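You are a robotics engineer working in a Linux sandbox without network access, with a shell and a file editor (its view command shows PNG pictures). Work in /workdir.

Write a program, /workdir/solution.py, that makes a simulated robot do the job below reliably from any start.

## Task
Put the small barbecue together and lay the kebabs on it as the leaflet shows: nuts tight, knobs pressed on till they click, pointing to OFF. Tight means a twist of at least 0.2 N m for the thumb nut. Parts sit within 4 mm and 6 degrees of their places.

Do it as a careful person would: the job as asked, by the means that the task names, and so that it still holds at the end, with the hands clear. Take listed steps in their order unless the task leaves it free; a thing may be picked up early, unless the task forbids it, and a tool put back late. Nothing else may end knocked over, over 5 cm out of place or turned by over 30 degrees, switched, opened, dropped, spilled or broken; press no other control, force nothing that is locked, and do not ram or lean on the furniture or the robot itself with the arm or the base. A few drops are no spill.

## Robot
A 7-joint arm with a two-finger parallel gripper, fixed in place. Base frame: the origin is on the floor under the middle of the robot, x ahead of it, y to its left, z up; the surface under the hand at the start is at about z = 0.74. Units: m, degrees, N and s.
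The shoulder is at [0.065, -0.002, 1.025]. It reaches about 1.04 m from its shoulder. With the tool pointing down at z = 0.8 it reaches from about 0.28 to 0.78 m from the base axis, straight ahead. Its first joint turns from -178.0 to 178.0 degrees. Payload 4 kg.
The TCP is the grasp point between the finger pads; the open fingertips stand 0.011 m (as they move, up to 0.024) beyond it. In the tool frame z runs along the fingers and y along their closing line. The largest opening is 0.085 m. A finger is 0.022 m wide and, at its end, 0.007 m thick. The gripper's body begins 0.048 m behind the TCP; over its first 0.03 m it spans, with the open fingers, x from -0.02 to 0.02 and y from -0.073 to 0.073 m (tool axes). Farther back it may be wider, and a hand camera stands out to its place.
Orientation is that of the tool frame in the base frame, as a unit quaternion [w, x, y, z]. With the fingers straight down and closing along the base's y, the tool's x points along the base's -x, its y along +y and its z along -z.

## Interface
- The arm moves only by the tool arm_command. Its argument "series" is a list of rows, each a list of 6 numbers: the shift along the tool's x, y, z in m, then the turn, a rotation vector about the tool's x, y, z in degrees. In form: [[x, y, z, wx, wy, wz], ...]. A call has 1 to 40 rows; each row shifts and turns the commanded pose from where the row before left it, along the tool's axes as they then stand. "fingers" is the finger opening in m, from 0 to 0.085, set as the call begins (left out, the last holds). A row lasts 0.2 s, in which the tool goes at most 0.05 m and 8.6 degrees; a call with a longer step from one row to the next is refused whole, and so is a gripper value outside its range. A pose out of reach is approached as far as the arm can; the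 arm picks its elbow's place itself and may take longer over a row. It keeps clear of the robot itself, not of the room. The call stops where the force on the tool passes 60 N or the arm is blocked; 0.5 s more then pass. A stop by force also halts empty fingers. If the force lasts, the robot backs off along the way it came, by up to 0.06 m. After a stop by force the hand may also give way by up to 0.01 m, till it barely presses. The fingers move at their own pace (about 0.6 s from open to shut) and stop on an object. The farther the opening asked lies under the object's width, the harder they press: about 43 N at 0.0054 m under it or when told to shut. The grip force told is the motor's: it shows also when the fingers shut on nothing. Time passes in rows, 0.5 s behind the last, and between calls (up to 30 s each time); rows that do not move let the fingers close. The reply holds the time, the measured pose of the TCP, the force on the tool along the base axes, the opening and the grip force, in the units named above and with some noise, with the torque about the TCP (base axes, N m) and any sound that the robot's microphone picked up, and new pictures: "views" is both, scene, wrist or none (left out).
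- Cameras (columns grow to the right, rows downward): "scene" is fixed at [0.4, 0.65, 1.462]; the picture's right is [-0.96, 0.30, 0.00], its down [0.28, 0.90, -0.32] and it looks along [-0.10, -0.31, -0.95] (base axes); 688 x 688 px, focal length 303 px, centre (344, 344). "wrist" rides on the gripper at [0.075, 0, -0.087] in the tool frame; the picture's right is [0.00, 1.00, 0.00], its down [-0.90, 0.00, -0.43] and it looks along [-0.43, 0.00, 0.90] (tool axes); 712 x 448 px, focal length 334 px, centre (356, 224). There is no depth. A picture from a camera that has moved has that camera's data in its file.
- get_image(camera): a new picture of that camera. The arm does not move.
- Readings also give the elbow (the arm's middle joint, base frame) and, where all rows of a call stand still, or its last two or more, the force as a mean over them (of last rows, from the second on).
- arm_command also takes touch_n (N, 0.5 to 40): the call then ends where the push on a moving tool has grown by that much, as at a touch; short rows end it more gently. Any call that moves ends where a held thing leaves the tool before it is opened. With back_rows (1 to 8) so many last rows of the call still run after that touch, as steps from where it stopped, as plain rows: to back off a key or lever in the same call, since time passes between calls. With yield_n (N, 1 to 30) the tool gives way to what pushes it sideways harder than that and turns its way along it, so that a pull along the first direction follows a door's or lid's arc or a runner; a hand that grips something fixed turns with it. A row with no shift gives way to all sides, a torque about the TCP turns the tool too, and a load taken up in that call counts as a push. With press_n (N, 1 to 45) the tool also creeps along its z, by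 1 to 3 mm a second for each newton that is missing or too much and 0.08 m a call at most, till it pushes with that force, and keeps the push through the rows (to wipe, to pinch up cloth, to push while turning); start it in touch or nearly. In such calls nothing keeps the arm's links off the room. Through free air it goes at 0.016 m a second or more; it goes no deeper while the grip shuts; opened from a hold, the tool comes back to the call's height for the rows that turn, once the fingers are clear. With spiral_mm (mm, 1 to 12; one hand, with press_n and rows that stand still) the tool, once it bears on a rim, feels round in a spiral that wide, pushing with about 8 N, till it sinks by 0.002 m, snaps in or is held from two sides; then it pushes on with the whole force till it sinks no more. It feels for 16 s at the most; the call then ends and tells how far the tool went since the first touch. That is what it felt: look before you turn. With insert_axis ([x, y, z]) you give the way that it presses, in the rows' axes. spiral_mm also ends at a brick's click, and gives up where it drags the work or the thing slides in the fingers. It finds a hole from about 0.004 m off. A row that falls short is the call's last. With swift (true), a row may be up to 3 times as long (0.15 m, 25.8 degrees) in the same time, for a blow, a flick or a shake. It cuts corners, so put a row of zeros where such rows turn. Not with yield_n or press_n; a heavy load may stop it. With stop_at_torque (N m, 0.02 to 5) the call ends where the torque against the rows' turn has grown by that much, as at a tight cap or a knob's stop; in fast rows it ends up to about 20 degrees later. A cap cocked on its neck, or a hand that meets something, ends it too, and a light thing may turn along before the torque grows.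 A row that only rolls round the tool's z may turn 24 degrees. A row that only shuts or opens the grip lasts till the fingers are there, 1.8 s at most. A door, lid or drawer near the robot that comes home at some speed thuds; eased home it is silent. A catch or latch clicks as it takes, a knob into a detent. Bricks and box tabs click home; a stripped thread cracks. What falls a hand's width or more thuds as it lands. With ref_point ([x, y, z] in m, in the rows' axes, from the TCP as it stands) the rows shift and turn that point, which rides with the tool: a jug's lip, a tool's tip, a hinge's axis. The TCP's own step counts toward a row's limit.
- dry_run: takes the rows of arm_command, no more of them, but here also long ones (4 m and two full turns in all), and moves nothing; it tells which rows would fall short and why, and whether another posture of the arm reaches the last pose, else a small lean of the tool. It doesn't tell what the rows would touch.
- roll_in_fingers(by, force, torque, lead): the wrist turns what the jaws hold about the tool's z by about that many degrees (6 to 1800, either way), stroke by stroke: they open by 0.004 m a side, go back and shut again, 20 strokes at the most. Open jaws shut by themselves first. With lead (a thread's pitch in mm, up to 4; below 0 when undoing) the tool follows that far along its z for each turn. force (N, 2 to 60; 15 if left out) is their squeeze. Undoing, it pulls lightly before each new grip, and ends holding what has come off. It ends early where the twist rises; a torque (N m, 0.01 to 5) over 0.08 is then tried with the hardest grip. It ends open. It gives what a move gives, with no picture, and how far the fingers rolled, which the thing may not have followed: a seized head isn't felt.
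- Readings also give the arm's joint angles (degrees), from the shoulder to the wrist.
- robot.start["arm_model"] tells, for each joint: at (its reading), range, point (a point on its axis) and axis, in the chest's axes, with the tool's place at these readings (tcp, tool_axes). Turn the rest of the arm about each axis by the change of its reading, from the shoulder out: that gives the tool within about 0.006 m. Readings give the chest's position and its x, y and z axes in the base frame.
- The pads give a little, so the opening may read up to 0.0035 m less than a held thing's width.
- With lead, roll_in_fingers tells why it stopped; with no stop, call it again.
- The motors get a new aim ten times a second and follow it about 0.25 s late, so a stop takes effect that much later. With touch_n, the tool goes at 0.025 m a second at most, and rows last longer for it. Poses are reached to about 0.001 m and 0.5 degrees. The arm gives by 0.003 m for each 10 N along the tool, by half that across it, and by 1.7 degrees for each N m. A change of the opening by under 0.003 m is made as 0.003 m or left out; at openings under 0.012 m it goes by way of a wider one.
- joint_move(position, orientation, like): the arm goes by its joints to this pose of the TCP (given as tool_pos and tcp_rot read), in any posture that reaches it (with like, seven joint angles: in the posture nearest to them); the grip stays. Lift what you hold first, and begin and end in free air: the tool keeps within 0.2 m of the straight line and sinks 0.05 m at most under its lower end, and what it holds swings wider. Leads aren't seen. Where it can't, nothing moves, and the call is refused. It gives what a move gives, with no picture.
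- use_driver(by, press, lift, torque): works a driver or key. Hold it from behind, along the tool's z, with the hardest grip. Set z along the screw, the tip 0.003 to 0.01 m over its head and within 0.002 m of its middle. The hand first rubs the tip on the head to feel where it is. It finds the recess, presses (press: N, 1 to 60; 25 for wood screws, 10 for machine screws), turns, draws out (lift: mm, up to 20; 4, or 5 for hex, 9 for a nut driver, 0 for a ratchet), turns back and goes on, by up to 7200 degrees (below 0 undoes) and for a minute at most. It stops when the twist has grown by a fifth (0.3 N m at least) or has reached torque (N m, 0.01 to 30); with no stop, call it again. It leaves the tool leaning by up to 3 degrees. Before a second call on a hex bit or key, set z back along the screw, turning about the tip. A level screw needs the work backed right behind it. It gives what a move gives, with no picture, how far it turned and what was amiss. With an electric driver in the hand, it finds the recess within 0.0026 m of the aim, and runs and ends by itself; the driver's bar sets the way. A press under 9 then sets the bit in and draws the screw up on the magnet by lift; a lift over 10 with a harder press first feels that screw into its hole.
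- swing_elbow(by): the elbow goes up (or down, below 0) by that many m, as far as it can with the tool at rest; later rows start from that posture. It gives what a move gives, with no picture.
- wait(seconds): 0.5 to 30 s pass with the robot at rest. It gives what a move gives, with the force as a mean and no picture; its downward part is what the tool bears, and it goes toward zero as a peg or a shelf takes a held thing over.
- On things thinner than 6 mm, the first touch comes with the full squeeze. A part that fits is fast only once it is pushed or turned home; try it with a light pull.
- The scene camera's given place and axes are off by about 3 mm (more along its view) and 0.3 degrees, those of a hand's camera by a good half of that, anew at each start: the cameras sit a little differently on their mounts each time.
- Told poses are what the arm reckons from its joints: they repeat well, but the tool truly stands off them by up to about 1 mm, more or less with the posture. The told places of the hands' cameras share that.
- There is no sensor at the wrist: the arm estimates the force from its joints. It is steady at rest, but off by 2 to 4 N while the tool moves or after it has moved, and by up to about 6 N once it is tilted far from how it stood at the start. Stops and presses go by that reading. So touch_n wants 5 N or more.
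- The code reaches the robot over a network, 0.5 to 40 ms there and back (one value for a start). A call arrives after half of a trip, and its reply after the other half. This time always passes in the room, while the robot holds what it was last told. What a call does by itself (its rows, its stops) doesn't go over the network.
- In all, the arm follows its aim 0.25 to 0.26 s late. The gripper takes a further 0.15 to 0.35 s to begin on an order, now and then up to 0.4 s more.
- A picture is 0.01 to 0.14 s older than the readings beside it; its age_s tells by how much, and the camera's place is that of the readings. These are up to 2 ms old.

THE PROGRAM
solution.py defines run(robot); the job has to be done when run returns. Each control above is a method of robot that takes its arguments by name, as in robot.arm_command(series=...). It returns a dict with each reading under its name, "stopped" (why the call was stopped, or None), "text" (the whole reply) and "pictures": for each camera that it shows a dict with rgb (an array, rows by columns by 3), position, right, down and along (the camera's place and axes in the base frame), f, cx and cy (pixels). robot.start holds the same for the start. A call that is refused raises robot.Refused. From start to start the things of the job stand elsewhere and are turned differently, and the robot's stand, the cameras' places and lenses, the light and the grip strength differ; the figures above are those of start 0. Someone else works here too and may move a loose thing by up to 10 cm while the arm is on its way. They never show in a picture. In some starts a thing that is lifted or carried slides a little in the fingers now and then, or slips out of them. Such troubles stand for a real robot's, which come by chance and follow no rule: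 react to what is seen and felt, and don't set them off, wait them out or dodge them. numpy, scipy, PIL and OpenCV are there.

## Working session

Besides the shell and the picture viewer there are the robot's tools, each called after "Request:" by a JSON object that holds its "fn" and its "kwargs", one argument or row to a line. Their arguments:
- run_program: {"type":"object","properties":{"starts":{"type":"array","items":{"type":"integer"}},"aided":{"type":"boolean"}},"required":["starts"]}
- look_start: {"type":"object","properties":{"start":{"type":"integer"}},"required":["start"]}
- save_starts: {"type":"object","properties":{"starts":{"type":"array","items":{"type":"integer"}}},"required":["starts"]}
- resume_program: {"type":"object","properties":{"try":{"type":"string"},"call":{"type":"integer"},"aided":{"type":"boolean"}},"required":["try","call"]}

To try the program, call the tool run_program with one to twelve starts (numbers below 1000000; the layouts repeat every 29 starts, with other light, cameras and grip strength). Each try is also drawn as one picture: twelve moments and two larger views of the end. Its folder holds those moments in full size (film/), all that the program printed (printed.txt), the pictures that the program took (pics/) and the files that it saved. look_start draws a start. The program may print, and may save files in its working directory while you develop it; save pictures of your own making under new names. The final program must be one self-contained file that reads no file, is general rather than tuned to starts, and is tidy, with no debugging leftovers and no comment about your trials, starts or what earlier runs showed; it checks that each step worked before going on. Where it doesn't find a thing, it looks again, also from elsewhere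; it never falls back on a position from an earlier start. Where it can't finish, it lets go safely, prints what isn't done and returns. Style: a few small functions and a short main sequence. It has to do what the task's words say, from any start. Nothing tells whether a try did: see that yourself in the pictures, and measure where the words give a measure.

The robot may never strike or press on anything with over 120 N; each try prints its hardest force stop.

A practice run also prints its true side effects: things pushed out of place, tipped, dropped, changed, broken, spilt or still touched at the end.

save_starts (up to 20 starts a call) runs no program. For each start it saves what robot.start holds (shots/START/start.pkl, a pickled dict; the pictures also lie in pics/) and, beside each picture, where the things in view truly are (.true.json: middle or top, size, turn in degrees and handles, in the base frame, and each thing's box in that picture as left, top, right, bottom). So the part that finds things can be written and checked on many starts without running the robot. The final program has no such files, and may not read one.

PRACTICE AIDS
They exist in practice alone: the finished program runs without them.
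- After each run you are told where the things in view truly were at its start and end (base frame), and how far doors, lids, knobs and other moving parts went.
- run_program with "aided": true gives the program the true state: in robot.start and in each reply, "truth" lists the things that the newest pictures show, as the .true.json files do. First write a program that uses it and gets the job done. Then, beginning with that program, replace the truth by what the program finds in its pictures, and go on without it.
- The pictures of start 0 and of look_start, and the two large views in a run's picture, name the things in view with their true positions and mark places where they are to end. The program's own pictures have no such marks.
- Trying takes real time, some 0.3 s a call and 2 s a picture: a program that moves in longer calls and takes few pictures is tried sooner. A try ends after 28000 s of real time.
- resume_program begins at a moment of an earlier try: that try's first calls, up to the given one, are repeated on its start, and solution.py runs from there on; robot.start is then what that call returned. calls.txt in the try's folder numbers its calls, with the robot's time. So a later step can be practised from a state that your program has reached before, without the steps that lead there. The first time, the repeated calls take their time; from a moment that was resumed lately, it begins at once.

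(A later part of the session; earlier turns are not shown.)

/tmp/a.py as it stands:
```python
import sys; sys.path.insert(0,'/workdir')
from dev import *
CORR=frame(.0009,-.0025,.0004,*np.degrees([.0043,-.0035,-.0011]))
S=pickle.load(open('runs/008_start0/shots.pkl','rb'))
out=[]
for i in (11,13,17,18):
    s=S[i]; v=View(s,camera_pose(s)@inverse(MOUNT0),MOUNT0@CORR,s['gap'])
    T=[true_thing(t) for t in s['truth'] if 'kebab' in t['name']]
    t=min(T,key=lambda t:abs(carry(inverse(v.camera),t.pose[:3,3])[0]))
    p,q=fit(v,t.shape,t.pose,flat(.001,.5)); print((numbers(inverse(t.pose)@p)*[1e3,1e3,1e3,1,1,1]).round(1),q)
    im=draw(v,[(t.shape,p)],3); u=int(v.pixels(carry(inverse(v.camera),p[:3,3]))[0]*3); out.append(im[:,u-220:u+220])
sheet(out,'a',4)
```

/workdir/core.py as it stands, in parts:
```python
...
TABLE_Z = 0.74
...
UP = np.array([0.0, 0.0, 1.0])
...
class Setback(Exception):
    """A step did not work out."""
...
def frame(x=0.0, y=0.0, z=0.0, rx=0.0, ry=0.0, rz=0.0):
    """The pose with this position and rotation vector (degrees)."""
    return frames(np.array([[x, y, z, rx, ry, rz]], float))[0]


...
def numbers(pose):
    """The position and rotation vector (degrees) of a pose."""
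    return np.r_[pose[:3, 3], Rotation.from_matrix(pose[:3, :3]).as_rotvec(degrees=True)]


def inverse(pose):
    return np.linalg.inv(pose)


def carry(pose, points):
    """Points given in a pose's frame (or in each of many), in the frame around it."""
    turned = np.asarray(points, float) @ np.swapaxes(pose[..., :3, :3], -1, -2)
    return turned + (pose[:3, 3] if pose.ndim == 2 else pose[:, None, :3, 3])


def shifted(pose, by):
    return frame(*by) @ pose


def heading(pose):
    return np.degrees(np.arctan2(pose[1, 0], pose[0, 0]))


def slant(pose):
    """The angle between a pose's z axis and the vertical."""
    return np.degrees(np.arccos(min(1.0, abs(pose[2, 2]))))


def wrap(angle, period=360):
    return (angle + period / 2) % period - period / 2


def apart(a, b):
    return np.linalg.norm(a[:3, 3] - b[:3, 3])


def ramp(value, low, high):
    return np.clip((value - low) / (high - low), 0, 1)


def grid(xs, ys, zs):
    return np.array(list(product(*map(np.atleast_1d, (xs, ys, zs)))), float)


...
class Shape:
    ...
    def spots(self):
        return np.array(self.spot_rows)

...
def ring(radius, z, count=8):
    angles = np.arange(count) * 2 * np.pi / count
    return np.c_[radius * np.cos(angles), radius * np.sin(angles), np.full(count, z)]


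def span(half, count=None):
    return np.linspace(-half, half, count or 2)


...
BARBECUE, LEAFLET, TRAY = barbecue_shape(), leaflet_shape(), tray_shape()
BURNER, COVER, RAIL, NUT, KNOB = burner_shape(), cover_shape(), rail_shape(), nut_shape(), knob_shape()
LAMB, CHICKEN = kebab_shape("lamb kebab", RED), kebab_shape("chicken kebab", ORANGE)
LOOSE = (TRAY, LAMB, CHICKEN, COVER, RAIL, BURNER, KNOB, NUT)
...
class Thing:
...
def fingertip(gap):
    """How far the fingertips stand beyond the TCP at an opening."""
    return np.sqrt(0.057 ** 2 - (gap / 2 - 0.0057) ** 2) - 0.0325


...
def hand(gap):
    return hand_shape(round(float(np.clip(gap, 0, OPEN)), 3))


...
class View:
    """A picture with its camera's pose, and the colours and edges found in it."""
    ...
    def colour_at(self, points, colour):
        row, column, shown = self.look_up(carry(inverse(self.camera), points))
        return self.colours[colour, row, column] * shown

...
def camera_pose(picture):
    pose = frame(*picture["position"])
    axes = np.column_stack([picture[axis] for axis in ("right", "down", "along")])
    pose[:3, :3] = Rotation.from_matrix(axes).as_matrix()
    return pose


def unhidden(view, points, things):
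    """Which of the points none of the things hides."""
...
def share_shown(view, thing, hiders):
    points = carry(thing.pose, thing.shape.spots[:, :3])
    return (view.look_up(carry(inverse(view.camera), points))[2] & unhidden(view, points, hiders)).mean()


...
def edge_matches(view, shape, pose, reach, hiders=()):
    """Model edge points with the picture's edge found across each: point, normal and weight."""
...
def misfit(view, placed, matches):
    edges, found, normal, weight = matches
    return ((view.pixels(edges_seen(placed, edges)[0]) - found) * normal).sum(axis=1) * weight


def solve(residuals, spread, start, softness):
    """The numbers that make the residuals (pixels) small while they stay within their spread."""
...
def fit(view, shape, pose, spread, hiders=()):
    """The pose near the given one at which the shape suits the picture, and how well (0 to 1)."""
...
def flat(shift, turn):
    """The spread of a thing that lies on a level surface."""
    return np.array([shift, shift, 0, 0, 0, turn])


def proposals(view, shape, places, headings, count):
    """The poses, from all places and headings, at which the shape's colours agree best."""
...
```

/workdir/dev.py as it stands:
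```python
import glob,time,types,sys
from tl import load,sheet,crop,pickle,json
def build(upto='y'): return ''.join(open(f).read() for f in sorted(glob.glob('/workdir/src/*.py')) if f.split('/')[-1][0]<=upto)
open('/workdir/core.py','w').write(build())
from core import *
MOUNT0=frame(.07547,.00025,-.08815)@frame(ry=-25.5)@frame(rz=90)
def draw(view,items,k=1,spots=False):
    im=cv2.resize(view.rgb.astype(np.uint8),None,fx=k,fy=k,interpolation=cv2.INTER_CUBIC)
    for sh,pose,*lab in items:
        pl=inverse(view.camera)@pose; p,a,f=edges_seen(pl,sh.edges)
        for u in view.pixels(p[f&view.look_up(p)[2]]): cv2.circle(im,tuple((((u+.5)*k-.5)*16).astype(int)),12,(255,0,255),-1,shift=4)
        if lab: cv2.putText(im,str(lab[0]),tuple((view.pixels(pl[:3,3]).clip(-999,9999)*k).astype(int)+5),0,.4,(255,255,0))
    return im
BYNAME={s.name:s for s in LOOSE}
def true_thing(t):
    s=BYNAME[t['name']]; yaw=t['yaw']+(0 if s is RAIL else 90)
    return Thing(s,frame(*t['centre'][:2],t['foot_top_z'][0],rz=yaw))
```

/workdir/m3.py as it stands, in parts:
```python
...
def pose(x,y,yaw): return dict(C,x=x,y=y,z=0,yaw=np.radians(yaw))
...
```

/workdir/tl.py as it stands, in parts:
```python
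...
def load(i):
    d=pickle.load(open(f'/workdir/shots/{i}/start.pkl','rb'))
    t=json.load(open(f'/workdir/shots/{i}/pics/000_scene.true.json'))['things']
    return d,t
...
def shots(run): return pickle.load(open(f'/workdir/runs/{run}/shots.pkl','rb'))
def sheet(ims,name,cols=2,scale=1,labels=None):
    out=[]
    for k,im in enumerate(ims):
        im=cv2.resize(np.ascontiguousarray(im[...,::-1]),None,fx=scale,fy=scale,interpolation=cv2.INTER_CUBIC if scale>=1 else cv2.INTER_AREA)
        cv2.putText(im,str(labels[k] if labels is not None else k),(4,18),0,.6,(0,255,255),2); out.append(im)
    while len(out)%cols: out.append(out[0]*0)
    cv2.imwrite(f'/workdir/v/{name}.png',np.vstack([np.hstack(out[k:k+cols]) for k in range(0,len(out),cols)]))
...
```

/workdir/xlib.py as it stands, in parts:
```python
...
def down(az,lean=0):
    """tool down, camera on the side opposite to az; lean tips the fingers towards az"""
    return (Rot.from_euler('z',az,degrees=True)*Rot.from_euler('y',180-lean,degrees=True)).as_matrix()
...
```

View /workdir/v/a.png

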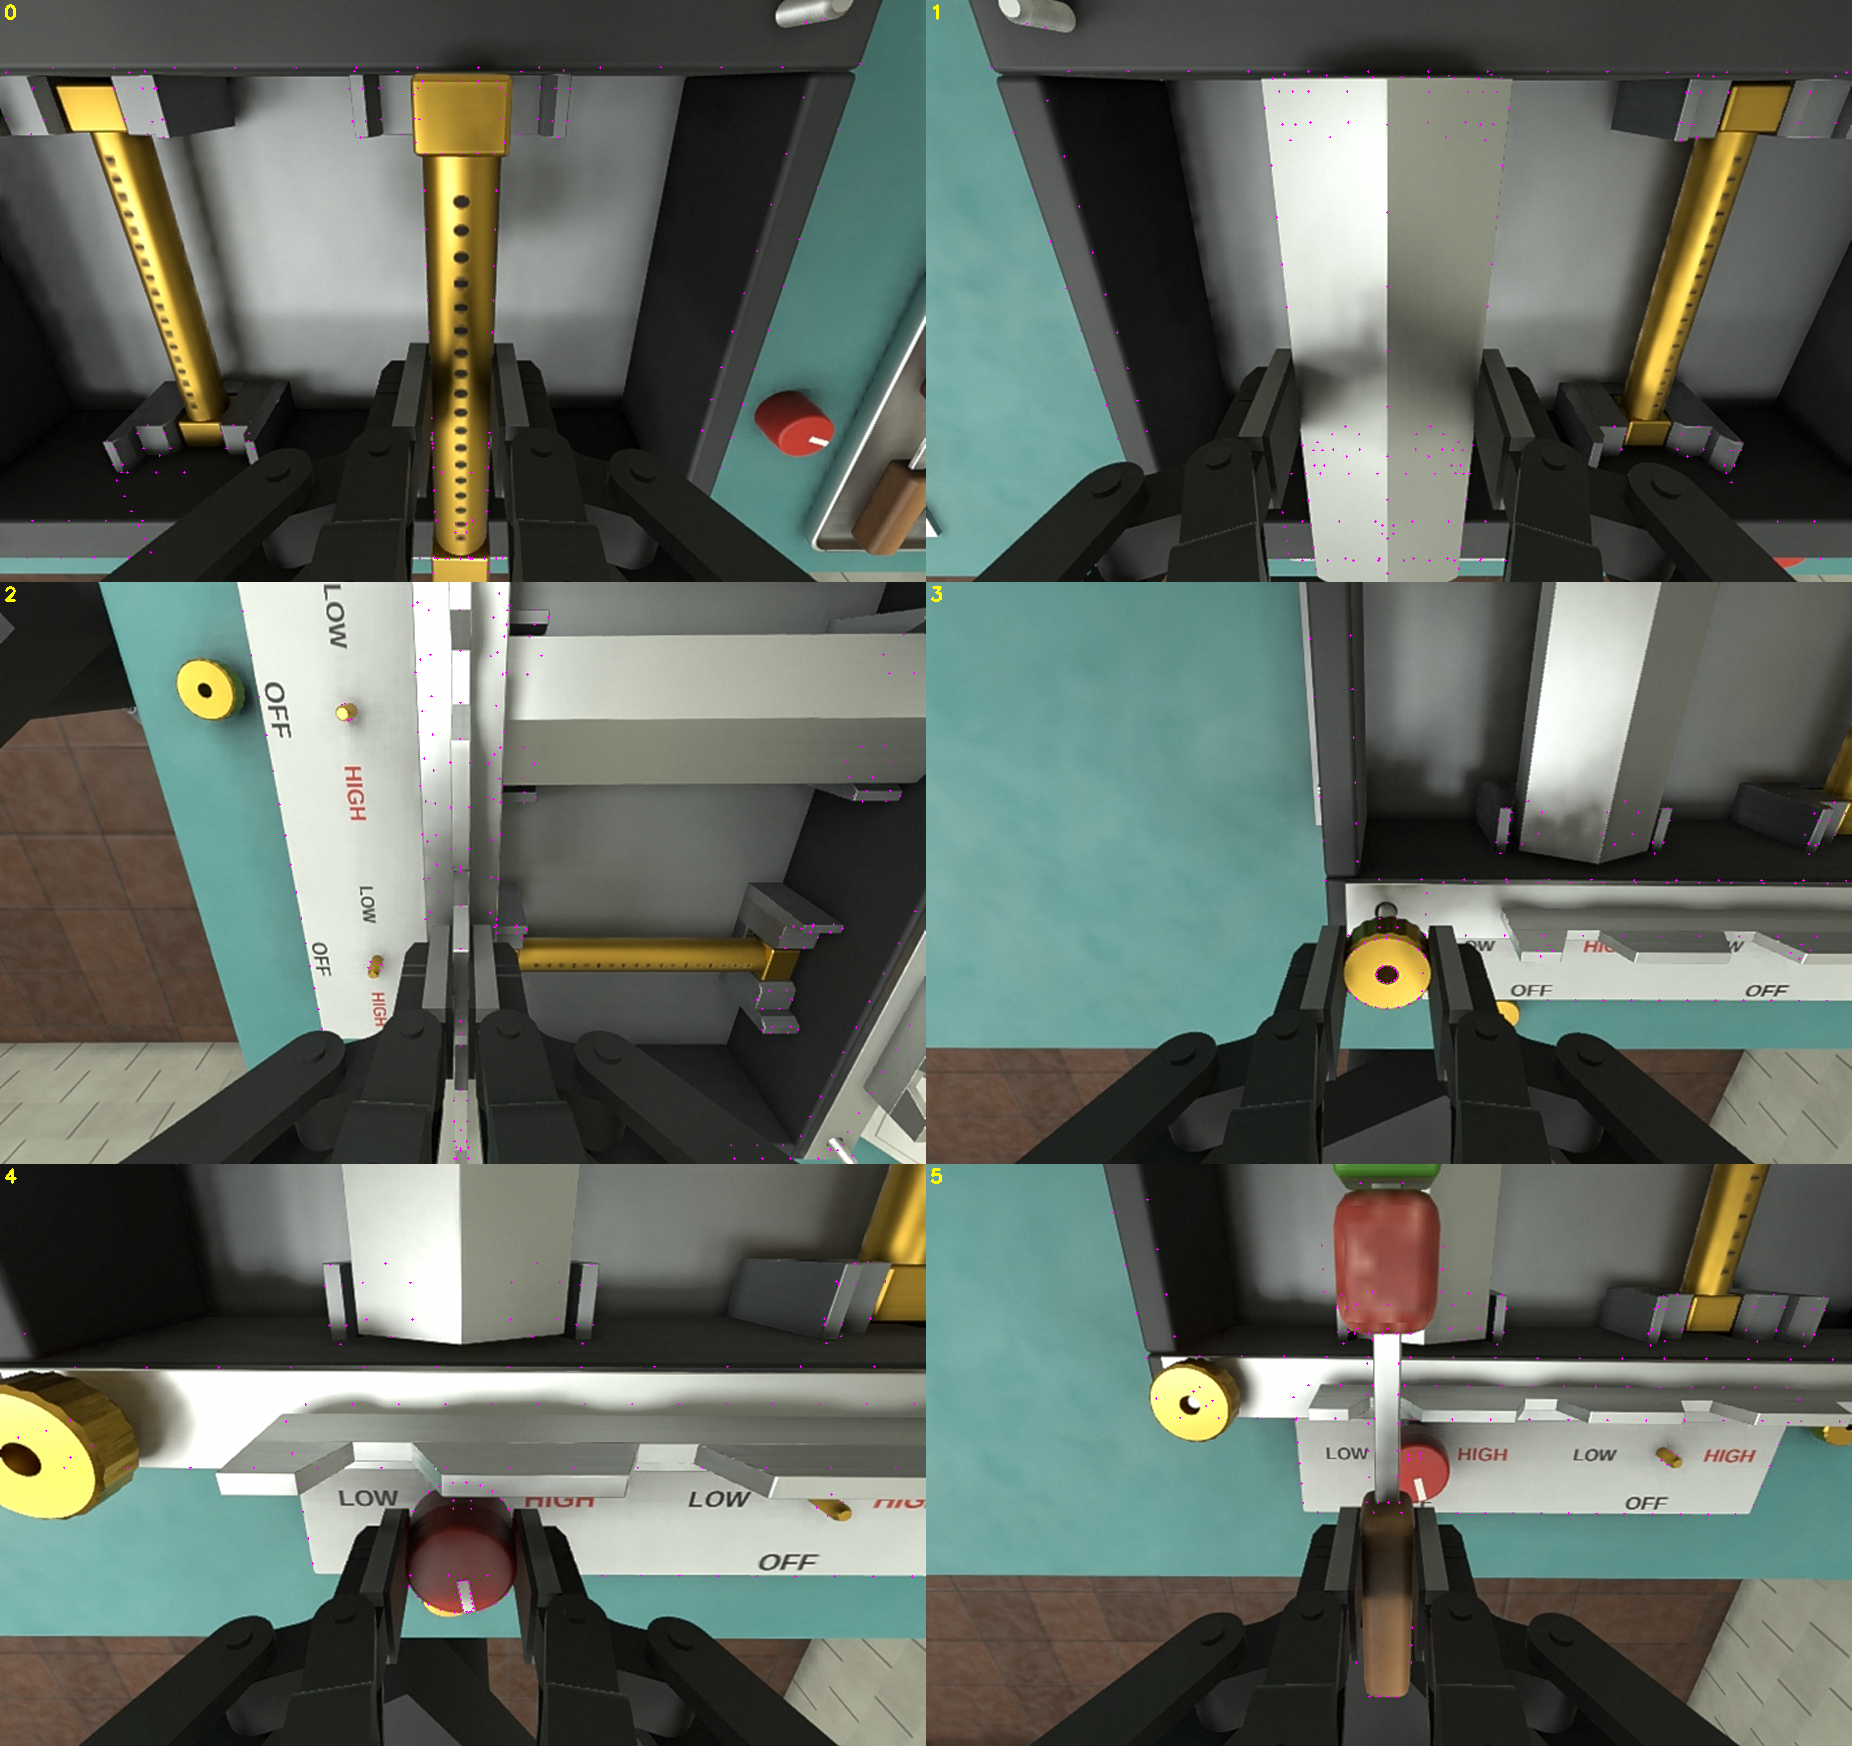

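```bash
cd /workdir && sed -i "s/if 'kebab' in t\['name'\]\]/if t['name'].endswith('kebab')]/" /tmp/a.py && sed -i "s/^sheet(out,'a',4)/sheet(out,'a',4); print([t for t in S[13]['truth'] if 'tray' in t['name']])/" /tmp/a.py && python3 /tmp/a.py
```

```text
[ 0.  -0.3  0.   0.   0.  -0.2] 0.9362621892223427
[-0.2 -2.3  0.   0.   0.   0.4] 0.6522826304488984
[ 0.3 -1.2  0.   0.   0.   0.4] 0.7774106234664164
[ 0.8 -0.2  0.   0.   0.   0. ] 0.914696687716776
[{'name': 'kebab tray', 'centre': [0.719, 0.149, 0.746], 'size': [0.225, 0.32, 0.012], 'yaw': -32.0, 'tilt': 0, 'foot_top_z': [0.74, 0.752]}]
```

View /workdir/v/a.png

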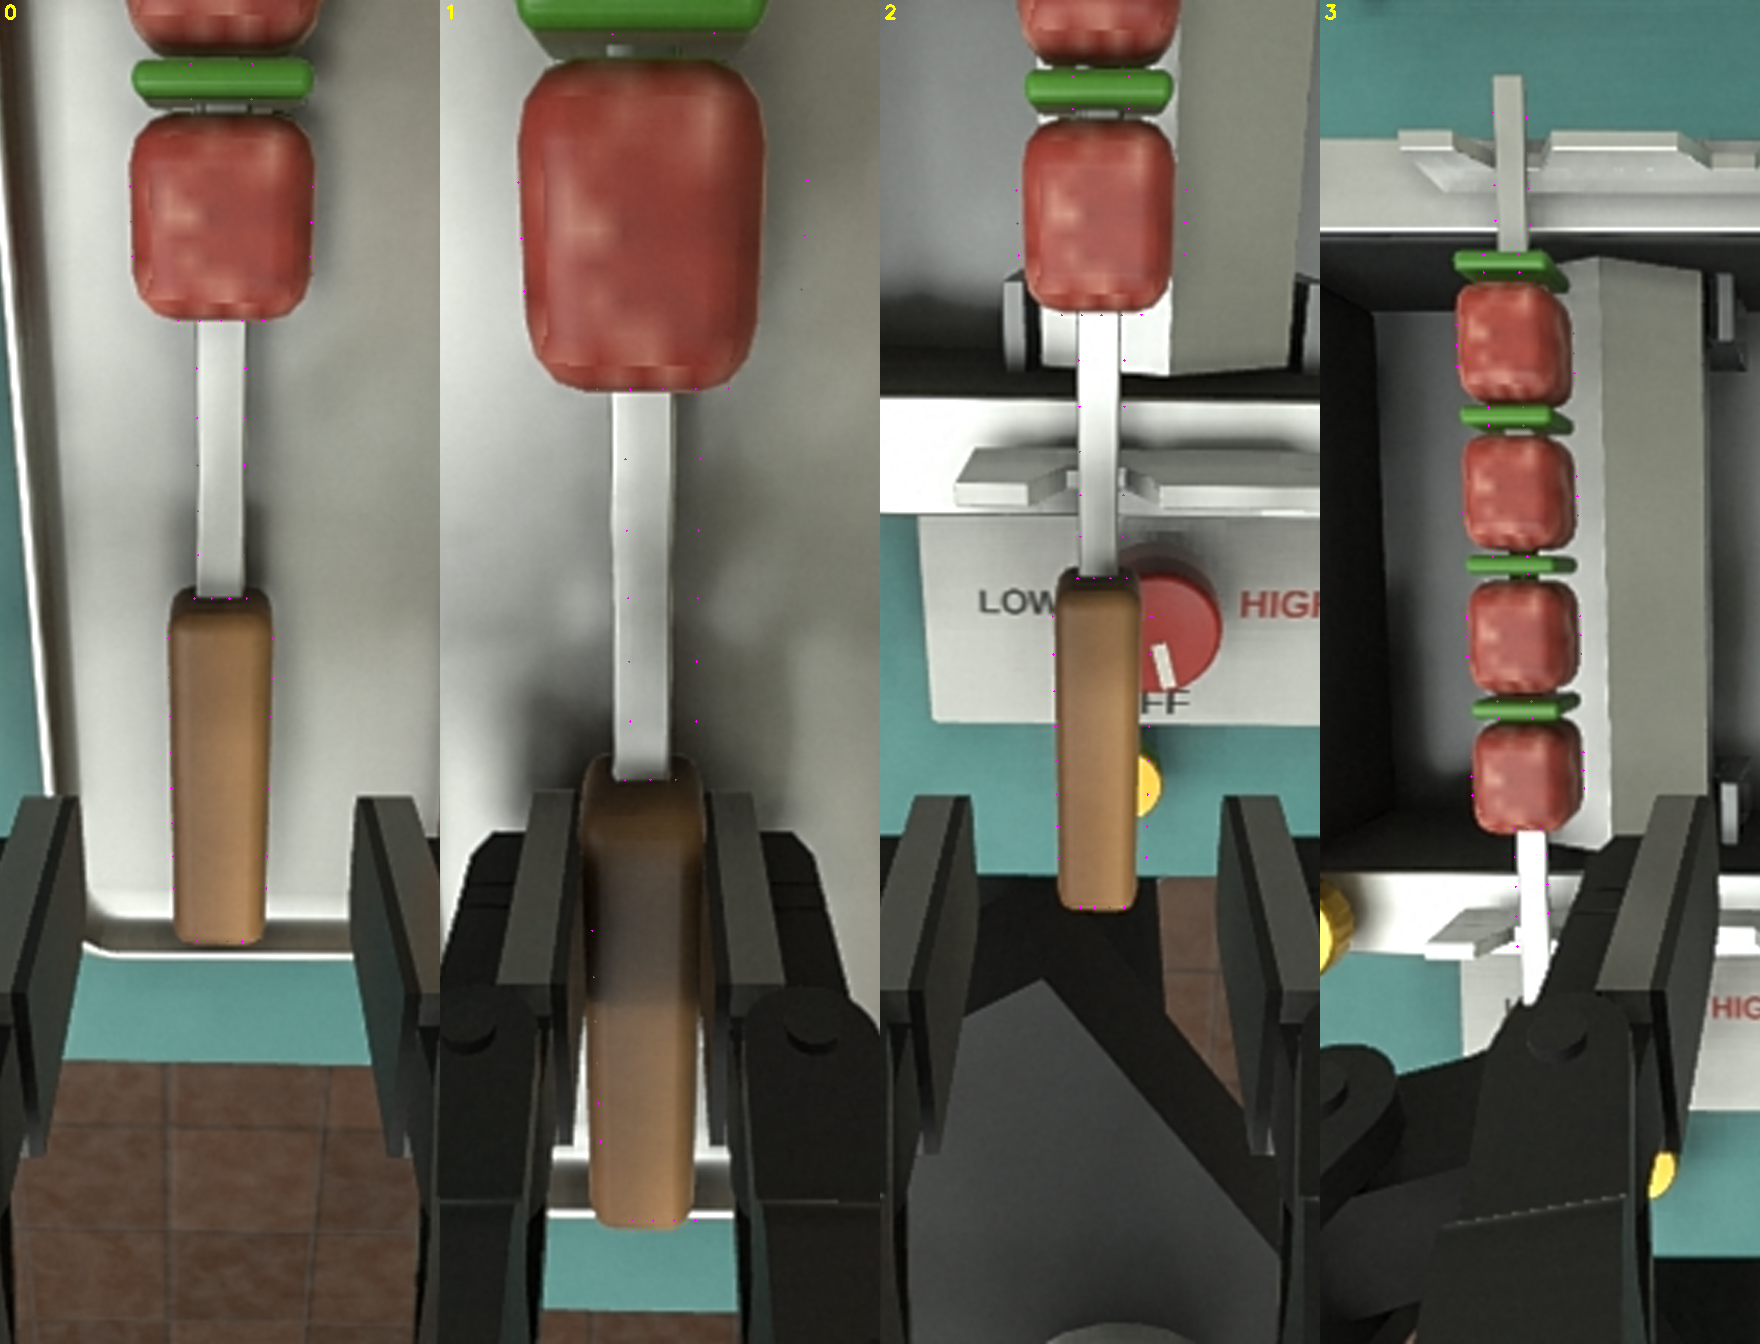

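```bash
cd /workdir && cat > /tmp/a.py <<'E'
import sys; sys.path.insert(0,'/workdir')
from dev import *
CORR=frame(.0009,-.0025,.0004,*np.degrees([.0043,-.0035,-.0011]))
S=pickle.load(open('runs/008_start0/shots.pkl','rb'))
for i in (11,12,13,14,15,16,17):
    s=S[i]; v=View(s,camera_pose(s)@inverse(MOUNT0),MOUNT0@CORR,s['gap'])
    T=[(true_thing(t),t) for t in s['truth'] if t['name'].endswith('kebab')]
    t,tt=min(T,key=lambda t:abs(carry(inverse(v.camera),t[0].pose[:3,3])[0]))
    print(s['tag'],v.tool[:3,3].round(4),tt, (inverse(t.pose)@v.camera)[:3,3].round(4))
E
python3 /tmp/a.py
```

```text
kebab above [0.6043 0.1125 0.8313] {'name': 'lamb kebab', 'centre': [0.653, 0.19, 0.756], 'size': [0.026, 0.292, 0.024], 'yaw': -32.0, 'tilt': 0, 'foot_top_z': [0.744, 0.768]} [-0.014  -0.0013  0.1741]
kebab around [0.6048 0.1121 0.7711] {'name': 'lamb kebab', 'centre': [0.653, 0.19, 0.756], 'size': [0.026, 0.292, 0.024], 'yaw': -32.0, 'tilt': 0, 'foot_top_z': [0.744, 0.768]} [-0.014  -0.002   0.1138]
kebab gripped [0.6045 0.1123 0.7722] {'name': 'lamb kebab', 'centre': [0.653, 0.19, 0.756], 'size': [0.026, 0.292, 0.024], 'yaw': -32.0, 'tilt': 0, 'foot_top_z': [0.744, 0.768]} [-0.0141 -0.0017  0.1149]
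kebab lifted [0.6043 0.1116 0.8117] {'name': 'lamb kebab', 'centre': [0.653, 0.189, 0.796], 'size': [0.026, 0.292, 0.024], 'yaw': -32.0, 'tilt': 0, 'foot_top_z': [0.783, 0.808]} [-0.0141 -0.0007  0.1156]
kebab hover [0.2733 0.3486 0.8911] {'name': 'lamb kebab', 'centre': [0.323, 0.426, 0.876], 'size': [0.026, 0.292, 0.024], 'yaw': -33.0, 'tilt': 0, 'foot_top_z': [0.863, 0.888]} [-0.0149 -0.001   0.1152]
kebab down [0.2733 0.3485 0.8599] {'name': 'lamb kebab', 'centre': [0.322, 0.426, 0.845], 'size': [0.026, 0.292, 0.024], 'yaw': -33.0, 'tilt': 1, 'foot_top_z': [0.831, 0.858]} [-0.0147 -0.0019  0.1163]
kebab done [0.2735 0.3475 0.9305] {'name': 'lamb kebab', 'centre': [0.322, 0.425, 0.844], 'size': [0.026, 0.292, 0.024], 'yaw': -33.0, 'tilt': 0, 'foot_top_z': [0.832, 0.856]} [-0.0144 -0.0028  0.1857]
```

```bash
cd /workdir && for s in 0 3 5 9; do cut -c1-230 runs/009_start$s/printed.txt; done; ls runs/009_start0 runs/009_start0/pics; cat runs/009_start0/calls.txt | head -20
```

```text
lamb kebab ask 0.015 12.9 [0.6039, 0.1122, 0.7722] [-0.1, -1.0, 0.2] 0.0168 14.8 []
up 14.4 [0.6044, 0.1114, 0.8022] [-1.8, -0.7, -3.6] 0.0168 15.1 []
[([0.741, 0.135, 0.756], 0), ([0.653, 0.19, 0.786], 0), ([0.785, 0.107, 0.756], 0), ([0.697, 0.162, 0.756], 0)]
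chicken kebab ask 0.0138 26.4 [0.6485, 0.0838, 0.772] [0.6, -0.3, -1.3] 0.0168 22.0 []
up 27.9 [0.6479, 0.0839, 0.802] [-0.9, -1.5, -4.8] 0.0168 21.5 []
[([0.741, 0.135, 0.756], 0), ([0.653, 0.19, 0.756], 0), ([0.785, 0.107, 0.756], 0), ([0.696, 0.163, 0.786], 0), ([0.719, 0.149, 0.746], 0)]
lamb kebab ask 0.012 39.9 [0.6924, 0.0565, 0.772] [0.9, 0.0, 0.3] 0.0163 24.7 []
up 41.5 [0.692, 0.0572, 0.8023] [-0.4, -0.4, -3.3] 0.0163 24.4 []
chicken kebab ask 0 53.2 [0.7363, 0.0295, 0.7725] [-1.6, -0.8, -1.3] 0.0136 43.1 []
up 54.6 [0.7366, 0.0286, 0.8021] [-0.8, 0.1, -2.2] 0.0136 43.0 []
real 92.96451210975647 sim 59.3 9598.262823343277
lamb kebab ask 0.015 14.0 [0.5313, 0.1308, 0.7716] [-0.3, 0.2, 0.8] 0.0171 9.5 []
up 15.6 [0.5314, 0.1312, 0.802] [-0.9, 0.9, 0.0] 0.0171 9.9 []
[([0.663, 0.088, 0.756], 0), ([0.611, 0.178, 0.786], 0), ([0.69, 0.043, 0.756], 0), ([0.637, 0.132, 0.756], 0)]
chicken kebab ask 0.0138 27.3 [0.557, 0.086, 0.7726] [-0.8, 2.1, -1.0] 0.0171 14.1 []
up 28.6 [0.5574, 0.086, 0.8025] [-1.0, -0.6, -1.3] 0.0171 13.9 []
[([0.663, 0.088, 0.756], 0), ([0.611, 0.178, 0.756], 0), ([0.69, 0.043, 0.756], 0), ([0.638, 0.132, 0.786], 0)]
lamb kebab ask 0.012 40.4 [0.5837, 0.0422, 0.7717] [0.6, 0.8, 0.1] 0.0168 21.6 []
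up 41.9 [0.5833, 0.0421, 0.8018] [-0.9, 0.6, -0.1] 0.0168 21.1 []
chicken kebab ask 0 53.6 [0.6098, -0.0029, 0.7716] [-0.2, -0.3, 1.9] 0.0165 37.3 []
up 55.1 [0.6112, -0.0035, 0.8017] [-0.5, 0.9, -1.0] 0.0165 36.8 []
real 92.12677049636841 sim 59.9 9600.961385011673
lamb kebab ask 0.015 14.8 [0.5651, -0.0141, 0.7718] [1.1, 0.3, -1.0] 0.0172 15.5 []
up 16.3 [0.5652, -0.0142, 0.8021] [0.1, 1.6, -1.2] 0.0172 15.5 []
[([0.698, -0.054, 0.756], 0), ([0.643, 0.035, 0.786], 0), ([0.725, -0.098, 0.756], 0), ([0.67, -0.009, 0.756], 0), ([0.684, -0.031, 0.746], 0)]
chicken kebab ask 0.0138 28.2 [0.5922, -0.0581, 0.7725] [0.6, -0.3, 1.2] 0.0172 23.5 []
up 29.8 [0.5917, -0.0579, 0.8023] [-1.2, 2.2, -3.0] 0.0172 23.4 []
[([0.698, -0.054, 0.756], 0), ([0.643, 0.035, 0.756], 0), ([0.725, -0.098, 0.756], 0), ([0.67, -0.009, 0.786], 0), ([0.684, -0.031, 0.746], 0)]
lamb kebab ask 0.012 41.9 [0.6201, -0.1028, 0.7718] [-0.4, 0.9, 1.1] 0.0168 27.1 []
up 43.5 [0.6198, -0.1026, 0.8019] [1.0, -0.3, -3.4] 0.0168 26.5 []
chicken kebab ask 0 55.1 [0.6475, -0.1463, 0.7719] [0.4, 0.9, 2.2] 0.0156 45.0 []
up 56.7 [0.6468, -0.1461, 0.8018] [-1.0, 0.4, -1.8] 0.0156 45.2 []
real 94.02100014686584 sim 61.5 9600.421879529953
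lamb kebab ask 0.015 12.8 [0.5785, -0.086, 0.772] [1.8, -2.5, 0.9] 0.0172 9.5 []
up 14.3 [0.5777, -0.0868, 0.8021] [1.5, 0.1, -2.6] 0.0172 10.6 []
[([0.711, -0.047, 0.756], 0), ([0.616, -0.003, 0.786], 1), ([0.758, -0.07, 0.756], 0), ([0.664, -0.025, 0.756], 0)]
chicken kebab ask 0.0138 25.9 [0.6256, -0.1085, 0.772] [1.2, -1.4, -0.6] 0.0172 14.2 []
up 27.4 [0.6251, -0.1079, 0.8023] [0.5, -2.5, -3.0] 0.0172 14.2 []
[([0.711, -0.047, 0.756], 0), ([0.617, -0.003, 0.756], 0), ([0.758, -0.07, 0.756], 0), ([0.664, -0.024, 0.786], 0)]
lamb kebab ask 0.012 39.4 [0.6721, -0.1303, 0.7721] [1.5, 0.4, -1.9] 0.0169 21.7 []
up 40.9 [0.6717, -0.1303, 0.8019] [2.6, -1.6, -0.2] 0.0169 22.0 []
chicken kebab ask 0 52.7 [0.7194, -0.1531, 0.7727] [0.4, -0.2, 0.3] 0.0151 37.7 []
up 54.0 [0.719, -0.1542, 0.8015] [1.3, -0.9, -3.6] 0.0148 38.0 []
real 89.33184003829956 sim 58.8 9600.866179943085
runs/009_start0:
calls.txt
film
film.png
pics
printed.txt
solution.py

runs/009_start0/pics:
000_scene.json
000_scene.png
000_wrist.json
000_wrist.png
010_wrist.json
010_wrist.png
023_wrist.json
023_wrist.png
1 1.1 s arm_command
2 5.6 s arm_command
3 7.5 s arm_command
4 9.5 s arm_command
5 11.2 s arm_command
6 12.9 s arm_command
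7 14.4 s arm_command
8 14.4 s get_image
9 16.4 s arm_command
10 18.1 s arm_command
11 19.2 s arm_command
12 20.5 s arm_command
13 21.8 s arm_command
14 22.9 s arm_command
15 24.7 s arm_command
16 26.4 s arm_command
17 27.9 s arm_command
18 27.9 s get_image
19 29.9 s arm_command
20 31.6 s arm_command
```

```bash
cd /workdir && cat > src/d_plan.py <<'E'
# ---------------------------------------------------------------- reaching and keeping clear

SHOULDER = np.array([0.06, 0.0, 1.025])
WRIST_BACK, NEAREST, FARTHEST = 0.3095, 0.255, 0.725
FACE_DOWN = frame(rx=180)


def azimuth(point):
    return np.degrees(np.arctan2(point[1] - SHOULDER[1], point[0] - SHOULDER[0]))


def from_polar(angle, radius, height, side_lean, lean, twist):
    """A tool pose told about the first joint; the twist is close to the last joint's angle."""
    return (frame(*SHOULDER[:2], rz=angle) @ frame(radius, 0, height, side_lean, lean)
            @ frame(rz=twist) @ FACE_DOWN)


def to_polar(pose):
    angle = azimuth(pose[:3, 3])
    local = inverse(frame(*SHOULDER[:2], rz=angle)) @ pose @ FACE_DOWN
    swing = np.cross(UP, local[:3, 2])
    swing *= slant(local) / (np.linalg.norm(swing) + 1e-12)
    return np.array([angle, local[0, 3], local[2, 3], *swing[:2], heading(frame(0, 0, 0, *-swing) @ local)])


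def wrist_offset(pose):
    return pose[:3, 3] - WRIST_BACK * pose[:3, 2] - SHOULDER


def in_reach(pose):
    return NEAREST <= np.linalg.norm(wrist_offset(pose)) <= FARTHEST and abs(to_polar(pose)[5]) < 160


def into_reach(pose):
    """The pose, drawn toward the robot or away from it as far as the arm's length asks."""
    wrist = wrist_offset(pose)
    radius = np.hypot(*wrist[:2])
    limits = np.sqrt(np.maximum(np.square([NEAREST, FARTHEST]) - wrist[2] ** 2, 0.15 ** 2))
    return shifted(pose, (*wrist[:2] * (np.clip(radius, *limits) / radius - 1), 0))


def clearance(points, things, enough=0.03):
    """How far the points stay from the things' boxes, counted up to what is enough."""
    for thing in things:
        local, boxes = carry(inverse(thing.pose), points), np.array(thing.shape.boxes)
        near = (local > boxes[:, 0].min(axis=0) - enough) & (local < boxes[:, 1].max(axis=0) + enough)
        local = local[near.all(axis=1), None]
        outside = np.maximum(np.maximum(boxes[:, 0] - local, local - boxes[:, 1]), 0)
        enough = np.linalg.norm(outside, axis=2).min(initial=enough)
    return enough


def between(a, b, step, turn):
    """The tool's poses from one set of polar numbers to another."""
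    change = abs(b - a)
    length = np.hypot(np.radians(change[0]) * max(a[1], b[1]), np.hypot(*change[1:3]))
    count = 1 + int(max(length / step, (abs(b - a)[[0, 5]].sum() + np.hypot(*change[3:5])) / turn))
    return [into_reach(from_polar(*a + (b - a) * k / count)) for k in range(1, count + 1)]


def route(start, goal, body, things, floor):
    """The lowest free way for the body (points in the tool's frame): up, round and down."""
    def free(poses, margin):
        return all(clearance(points, things, margin) >= margin and points[:, 2].min() > TABLE_Z + margin
                   for points in (carry(pose, body) for pose in poses))

    lowest = max(floor, min(start[2], goal[2]))
    for rise, radius in sorted(product(np.arange(0, 0.4, 0.02), (1, 0.55, 0.45, 0.35)),
                               key=lambda way: way[0] + 0.1 * (1 - way[1])):
        corners = np.array([start, start, start, goal, goal, goal])
        corners[1:5, 2] = np.maximum(corners[1:5, 2], lowest + rise)
        corners[2:4, 1] = np.minimum(corners[2:4, 1], radius)
        legs = [between(a, b, 0.03, 6) if abs(a - b).max() > 1e-6 else []
                for a, b in zip(corners, corners[1:])]
        if free(sum(legs[1:4], []), 0.018) and free(legs[0][1:] + legs[4][:-1], 0.002):
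            return sum(legs, [])
    raise Setback("no free way for the hand")


def viewpoint(target, turn, lean, distance, mount):
    """The tool pose, with this heading and lean, whose camera looks at the target."""
    pose = frame(*target, rz=turn) @ frame(ry=-lean) @ FACE_DOWN
    return into_reach(pose @ frame(*-carry(mount, (0, 0, distance))))


@dataclass
class Hold:
    """How a kind of part is taken."""
    width: float                        # what the opening reads with the part in the jaws
    opening: float                      # to come down round it
    tip_height: float                   # of the fingertips over the part's underside
    along: tuple = (0,)                 # places along the part, the best first
    turns: tuple = (0, 180)


ALL_ROUND = tuple(range(0, 360, 10))
HOLDS = {
    BURNER: Hold(0.018, 0.036, 0.003, (0, -0.02, 0.02, -0.04, 0.04)),
    COVER: Hold(0.05, 0.066, 0.0035, (0, -0.02, 0.02, -0.04, 0.04, -0.06, 0.06)),
    RAIL: Hold(0.004, 0.022, 0.0085, (0, -0.05, 0.05, -0.085, 0.085)),
    NUT: Hold(0.026, 0.04, 0.004, turns=ALL_ROUND),
    KNOB: Hold(0.032, 0.046, 0.004, turns=ALL_ROUND),
    LAMB: Hold(0.017, 0.035, 0.0036, (-0.09,)),
    CHICKEN: Hold(0.017, 0.035, 0.0036, (-0.09,)),
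}


@cache
def grasps(shape):
    """The tool's poses in a part's frame that grip it, each with its cost, the best first."""
    hold, found = HOLDS[shape], []
    pad = fingertip(hold.width) - 0.011
    for x, turn, lean, roll in product(hold.along, hold.turns, range(-48, 49, 6), (0, -8, 8)):
        if roll == 0 or hold.turns != ALL_ROUND:
            pose = frame(rz=turn) @ frame(rx=roll) @ frame(ry=lean) @ FACE_DOWN @ frame(z=-pad)
            tips = carry(pose, grid(span(0.009), span(hold.opening / 2 + 0.007), fingertip(hold.width)))
            cost = abs(x - hold.along[0]) / 0.025 + abs(lean) / 12 + (lean / 30) ** 2 + abs(roll)
            found.append((cost, shifted(pose, (x, 0, hold.tip_height - tips[:, 2].min()))))
    return sorted(found, key=lambda grasp: grasp[0])


def likenesses(shape, pose):
    """The poses in which a shape looks as it does in this one."""
    return [pose @ frame(rz=turn) for turn in range(0, 360, max(shape.period, 10))]


def effort(tool, lift, gap, things):
    """How awkward it is to come down to a tool pose from the lift above it; inf if it can't be."""
    if not (in_reach(tool) and in_reach(shifted(tool, lift * UP))):
        return np.inf
    room = clearance(carry(tool, hand(gap).hull), things, 0.012)
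    return np.inf if room < 0.003 else 3 * ramp(room, 0.012, 0.003) + (to_polar(tool)[5] / 120) ** 2


E
cat > src/e_arm.py <<'E'
# ---------------------------------------------------------------- the arm

REST = [0.0] * 6


class Arm:
    """Moves the tool to poses, works the jaws and takes pictures."""

    def __init__(self, robot):
        self.robot, self.reply = robot, robot.start
        self.aim = self.pose
        self.told_mount = self.mount = inverse(self.pose) @ camera_pose(robot.start["pictures"]["wrist"])

    @property
    def pose(self):
        pose = frame(*self.reply["tool_pos"])
        pose[:3, :3] = Rotation.from_quat(np.roll(self.reply["tcp_rot"], -1)).as_matrix()
        return pose

    @property
    def gap(self):
        return self.reply["finger_gap"]

    @property
    def polar(self):
        values, last_joint = to_polar(self.aim), self.reply["joint angles"][6]
        values[5] = last_joint + wrap(values[5] - last_joint)
        return values

    def follow(self, poses, **options):
        """Runs through the poses, a row for each; tells whether the arm got through them."""
        for first in range(0, len(poses), 39):
            stretch = [self.aim, *poses[first:first + 39]]
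            rows = [numbers(inverse(a) @ b).tolist() for a, b in zip(stretch, stretch[1:])]
            self.reply = self.robot.arm_command(series=rows + [REST], **options)
            if self.reply["stopped"]:
                self.aim = self.pose
                return False
            self.aim = stretch[-1] @ frame(*numbers(inverse(stretch[-1]) @ self.pose) / 2)
        return True

    def move(self, goal, step=0.015, **options):
        """Goes straight to a pose."""
        change = numbers(inverse(self.aim) @ goal)
        count = 1 + int(max(np.linalg.norm(change[:3]) / step, np.linalg.norm(change[3:]) / 4))
        return self.follow([self.aim @ frame(*change * k / count) for k in range(1, count + 1)], **options)

    def settle(self, goal):
        """Goes to a pose nearby as exactly as the arm can."""
        for _ in range(3):
            self.move(goal)
            if apart(self.pose, goal) < 0.0005 and abs(numbers(inverse(goal) @ self.pose)[3:]).max() < 0.3:
                return

    def rise(self, height, step=0.015):
        return self.move(into_reach(shifted(self.pose, height * UP)), step)

    def jaws(self, opening):
        self.reply = self.robot.arm_command(series=[REST] * 5, fingers=float(opening))

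    def press(self, force, rows=5, **options):
        """Pushes straight down, then takes the pose reached as the aim."""
        self.reply = self.robot.arm_command(series=[REST] * rows, press_n=force,
                                            insert_axis=(-self.pose[2, :3]).tolist(), **options)
        self.aim = self.pose

    def look(self):
        picture = self.robot.get_image(camera="wrist")["pictures"]["wrist"]
        return View(picture, camera_pose(picture) @ inverse(self.told_mount), self.mount, self.gap)

    def overlook(self):
        return View(self.robot.get_image(camera="scene")["pictures"]["scene"])


E
cat > src/f_world.py <<'E'
# ---------------------------------------------------------------- what lies where

CONVINCING, PLAUSIBLE = 0.62, 0.45


def table_places(step):
    places = grid(np.arange(-0.6, 1.1, step), np.arange(-1, 1, step), TABLE_Z)
    radius = np.linalg.norm(places[:, :2] - SHOULDER[:2], axis=1)
    return places[(radius > 0.17) & (radius < 1.0) & (abs(azimuth(places.T)) < 150)]


def best_fit(view, shape, guesses, spread):
    """The guess that suits the picture best once it is fitted, if it convinces."""
    fits = [fit(view, shape, guess, spread, [Thing(shape, guess)] * (shape is BARBECUE)) for guess in guesses]
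    pose, quality = max(fits, key=lambda result: result[1], default=(None, 0))
    return Thing(shape, pose) if quality > 0.55 else None


def spot_barbecue(view):
    return best_fit(view, BARBECUE, proposals(view, BARBECUE, table_places(0.015), np.arange(-120, 121, 5), 4),
                    flat(0.008, 3))


def spot_leaflet(view, barbecue):
    places = carry(barbecue, grid(np.arange(0.12, 0.45, 0.008), np.arange(-0.3, 0.3, 0.008), 0))
    return best_fit(view, LEAFLET, proposals(view, LEAFLET, places, heading(barbecue) + np.arange(-45, 46, 3), 2),
                    flat(0.008, 3))


def calibrate(views, barbecue, mount):
    """The hand camera's true mount and the barbecue's pose, from views of it from several sides."""
    def placed(view, change):
        return inverse(view.tool @ mount @ frame(*change[:6])) @ barbecue @ frame(*change[6:])

    hiders, change = [Thing(BARBECUE, barbecue)], np.zeros(12)
    spread = np.array([0.003, 0.003, 0.003, 0.4, 0.4, 0.4, 0.01, 0.01, 0.0005, 0, 0, 2])
    fits = [(view, *fit(view, BARBECUE, barbecue, (0.005, 0.005, 0.003, 0.2, 0.2, 1), hiders)) for view in views]
    poses = {view: pose for view, pose, quality in fits if quality > PLAUSIBLE}
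    if len(poses) < 4:
        raise Setback("the barbecue is not seen from enough sides")
    for reach in (3, 2.5, 2):
        matches = {view: edge_matches(view, BARBECUE, pose, reach, hiders) for view, pose in poses.items()}
        change = solve(lambda c: np.concatenate([misfit(view, placed(view, c), matches[view]) for view in poses]),
                       spread, change, reach / 3)
        poses = {view: view.camera @ placed(view, change) for view in poses}
    return mount @ frame(*change[:6]), barbecue @ frame(*change[6:])


class World:
    """The barbecue, what is fixed on or by it, and the loose things as last seen."""

    def __init__(self):
        self.barbecue, self.fixed, self.loose, self.surveys = None, [], [], []

    def things(self, but=None):
        return [thing for thing in self.fixed + self.loose if thing is not but]

    def barbecue_in(self, view, held=()):
        """The barbecue's pose as this picture has it, which takes out the arm's own small errors."""
        return fit(view, BARBECUE, self.barbecue, (0.0007, 0.0007, 0.0003, 0, 0, 0.1), [*self.fixed, *held])[0]

    def update(self, view, shapes=()):
        """Measures the loose things in view again, forgets those gone and looks for new ones."""
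        for thing in list(self.loose):
            hiders = self.things(but=thing)
            shown, distance = share_shown(view, thing, hiders), apart(view.camera, thing.pose)
            if shown > 0.4 and distance < thing.seen_from + 0.08:
                pose, quality = fit(view, thing.shape, thing.pose, self.spread(thing.shape), hiders)
                if quality > PLAUSIBLE:
                    thing.pose, thing.seen_from = pose, distance
                elif shown > 0.6:
                    self.loose.remove(thing)
                    shapes = (*shapes, thing.shape)
        for shape in LOOSE:
            if shape in shapes:
                self.discover(view, shape)

    @staticmethod
    def spread(shape):
        return flat(0.004, {NUT: 0, KNOB: 15}.get(shape, 2.5))

    def discover(self, view, shape):
        on_tray = shape in (LAMB, CHICKEN)
        places = table_places(0.012 if shape is TRAY else 0.005) + 0.004 * on_tray * UP
        own = shape.spots[shape.spots[:, 4] > 0][0]
        lit = sum(view.colour_at(places + (x, y, own[2]), int(own[3])) for x, y in ring(0.009, 0)[:, :2])
        places = places[lit > 1.5]
        others = [thing for thing in self.things() if not (on_tray and thing.shape is TRAY)]
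        places = places[unhidden(view, places + 0.0015 * UP, self.fixed if shape is TRAY else others)]
        step = {NUT: 360, KNOB: 30}.get(shape, 4)
        for guess in proposals(view, shape, places, np.arange(0, max(shape.period, step), step), 6):
            pose, quality = fit(view, shape, guess, self.spread(shape), self.things())
            thing = Thing(shape, pose, apart(view.camera, pose))
            if quality > CONVINCING and self.may_lie_there(view, thing):
                self.loose.append(thing)

    def may_lie_there(self, view, thing):
        """Whether a thing just seen is mostly in view, on the table and not in another."""
        others = [other for other in self.things() if (other.shape is TRAY) == (thing.shape is TRAY)]
        hull = thing.shape.hull
        around = carry(thing.pose, hull[hull[:, 2] == 0] * (1 + 0.015 / abs(hull).max(axis=0)))
        return (share_shown(view, thing, others) > 0.75
                and clearance(carry(thing.pose, 0.5 * hull + 0.004 * UP), others) > 0
                and (thing.shape in (LAMB, CHICKEN) or view.colour_at(around, TABLE).mean() > 0.3))

    def on_table(self, points):
        """Whether the table was seen bare at each of the points."""
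        return np.any([view.colour_at(points, TABLE) > 0.5 for view in self.surveys], axis=0).all()


E
cat > t2.py <<'E'
from dev import *
B=pickle.load(open('B.pkl','rb'))
ids=[int(a) for a in sys.argv[1:]] or range(29)
out=[]
for i in ids:
    d,t=load(i); v=View(d['pictures']['scene']); t0=time.time()
    w=World(); b=spot_barbecue(v); w.barbecue=b.pose; w.fixed=[b]; l=spot_leaflet(v,b.pose)
    if l: w.fixed.append(l)
    t1=time.time(); w.update(v,LOOSE); t2=time.time()
    T=[true_thing(x) for x in t if x['name'] in BYNAME]
    miss=[x.shape.name for x in T if not any(y.shape is x.shape and apart(x.pose,y.pose)<.012 for y in w.loose)]
    false=[(y.shape.name,y.pose[:2,3].round(2)) for y in w.loose if y.shape is not TRAY and not any(y.shape is x.shape and apart(x.pose,y.pose)<.012 for x in T)]
    print(i,'leaf' if l else 'NOLEAF',sum(y.shape is TRAY for y in w.loose),len(T),'miss',miss,'false',false,round(t1-t0,1),round(t2-t1,1))
    out.append(draw(v,[(x.shape,x.pose,x.shape.name[:5]) for x in w.things()],1.3))
sheet(out[:4],'a')
E
python3 t2.py
```

```text
0 leaf 1 15 miss [] false [] 2.6 12.2
1 leaf 1 15 miss ['burner tube', 'flame cover'] false [] 2.3 8.1
2 leaf 1 16 miss ['thumb nut'] false [] 2.4 10.6
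3 leaf 1 16 miss ['thumb nut'] false [] 2.3 12.0
4 leaf 1 15 miss ['flame cover', 'skewer rail'] false [] 2.3 5.4
5 leaf 0 16 miss ['thumb nut', 'thumb nut'] false [] 2.5 13.2
6 leaf 0 16 miss ['lamb kebab', 'lamb kebab'] false [] 2.4 8.3
7 leaf 0 16 miss ['lamb kebab', 'lamb kebab', 'chicken kebab', 'chicken kebab', 'gas knob'] false [] 2.3 11.2
8 leaf 0 16 miss ['lamb kebab', 'chicken kebab'] false [('chicken kebab', array([ 0.79, -0.15]))] 2.3 7.2
9 leaf 1 16 miss ['gas knob'] false [] 2.4 10.5
10 leaf 1 16 miss ['burner tube', 'flame cover', 'skewer rail', 'thumb nut'] false [('skewer rail', array([0.7 , 0.39]))] 2.4 8.7
11 leaf 0 16 miss ['lamb kebab', 'lamb kebab', 'chicken kebab', 'gas knob'] false [('chicken kebab', array([ 0.57, -0.48])), ('chicken kebab', array([ 0.6 , -0.58]))] 2.3 6.1
12 leaf 1 15 miss ['thumb nut'] false [] 2.3 11.8
13 leaf 1 16 miss ['burner tube', 'flame cover', 'thumb nut', 'thumb nut'] false [('thumb nut', array([0.46, 0.24]))] 2.2 9.6
14 leaf 0 16 miss ['chicken kebab', 'thumb nut'] false [('chicken kebab', array([ 0.76, -0.15]))] 2.3 6.0
15 leaf 1 16 miss ['burner tube', 'thumb nut'] false [('burner tube', array([0.04, 0.48]))] 2.2 11.1Traceback (most recent call last):
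  File "/workdir/t2.py", line 7, in <module>
    w=World(); b=spot_barbecue(v); w.barbecue=b.pose; w.fixed=[b]; l=spot_leaflet(v,b.pose)
                                              ^^^^^^
AttributeError: 'NoneType' object has no attribute 'pose'
```

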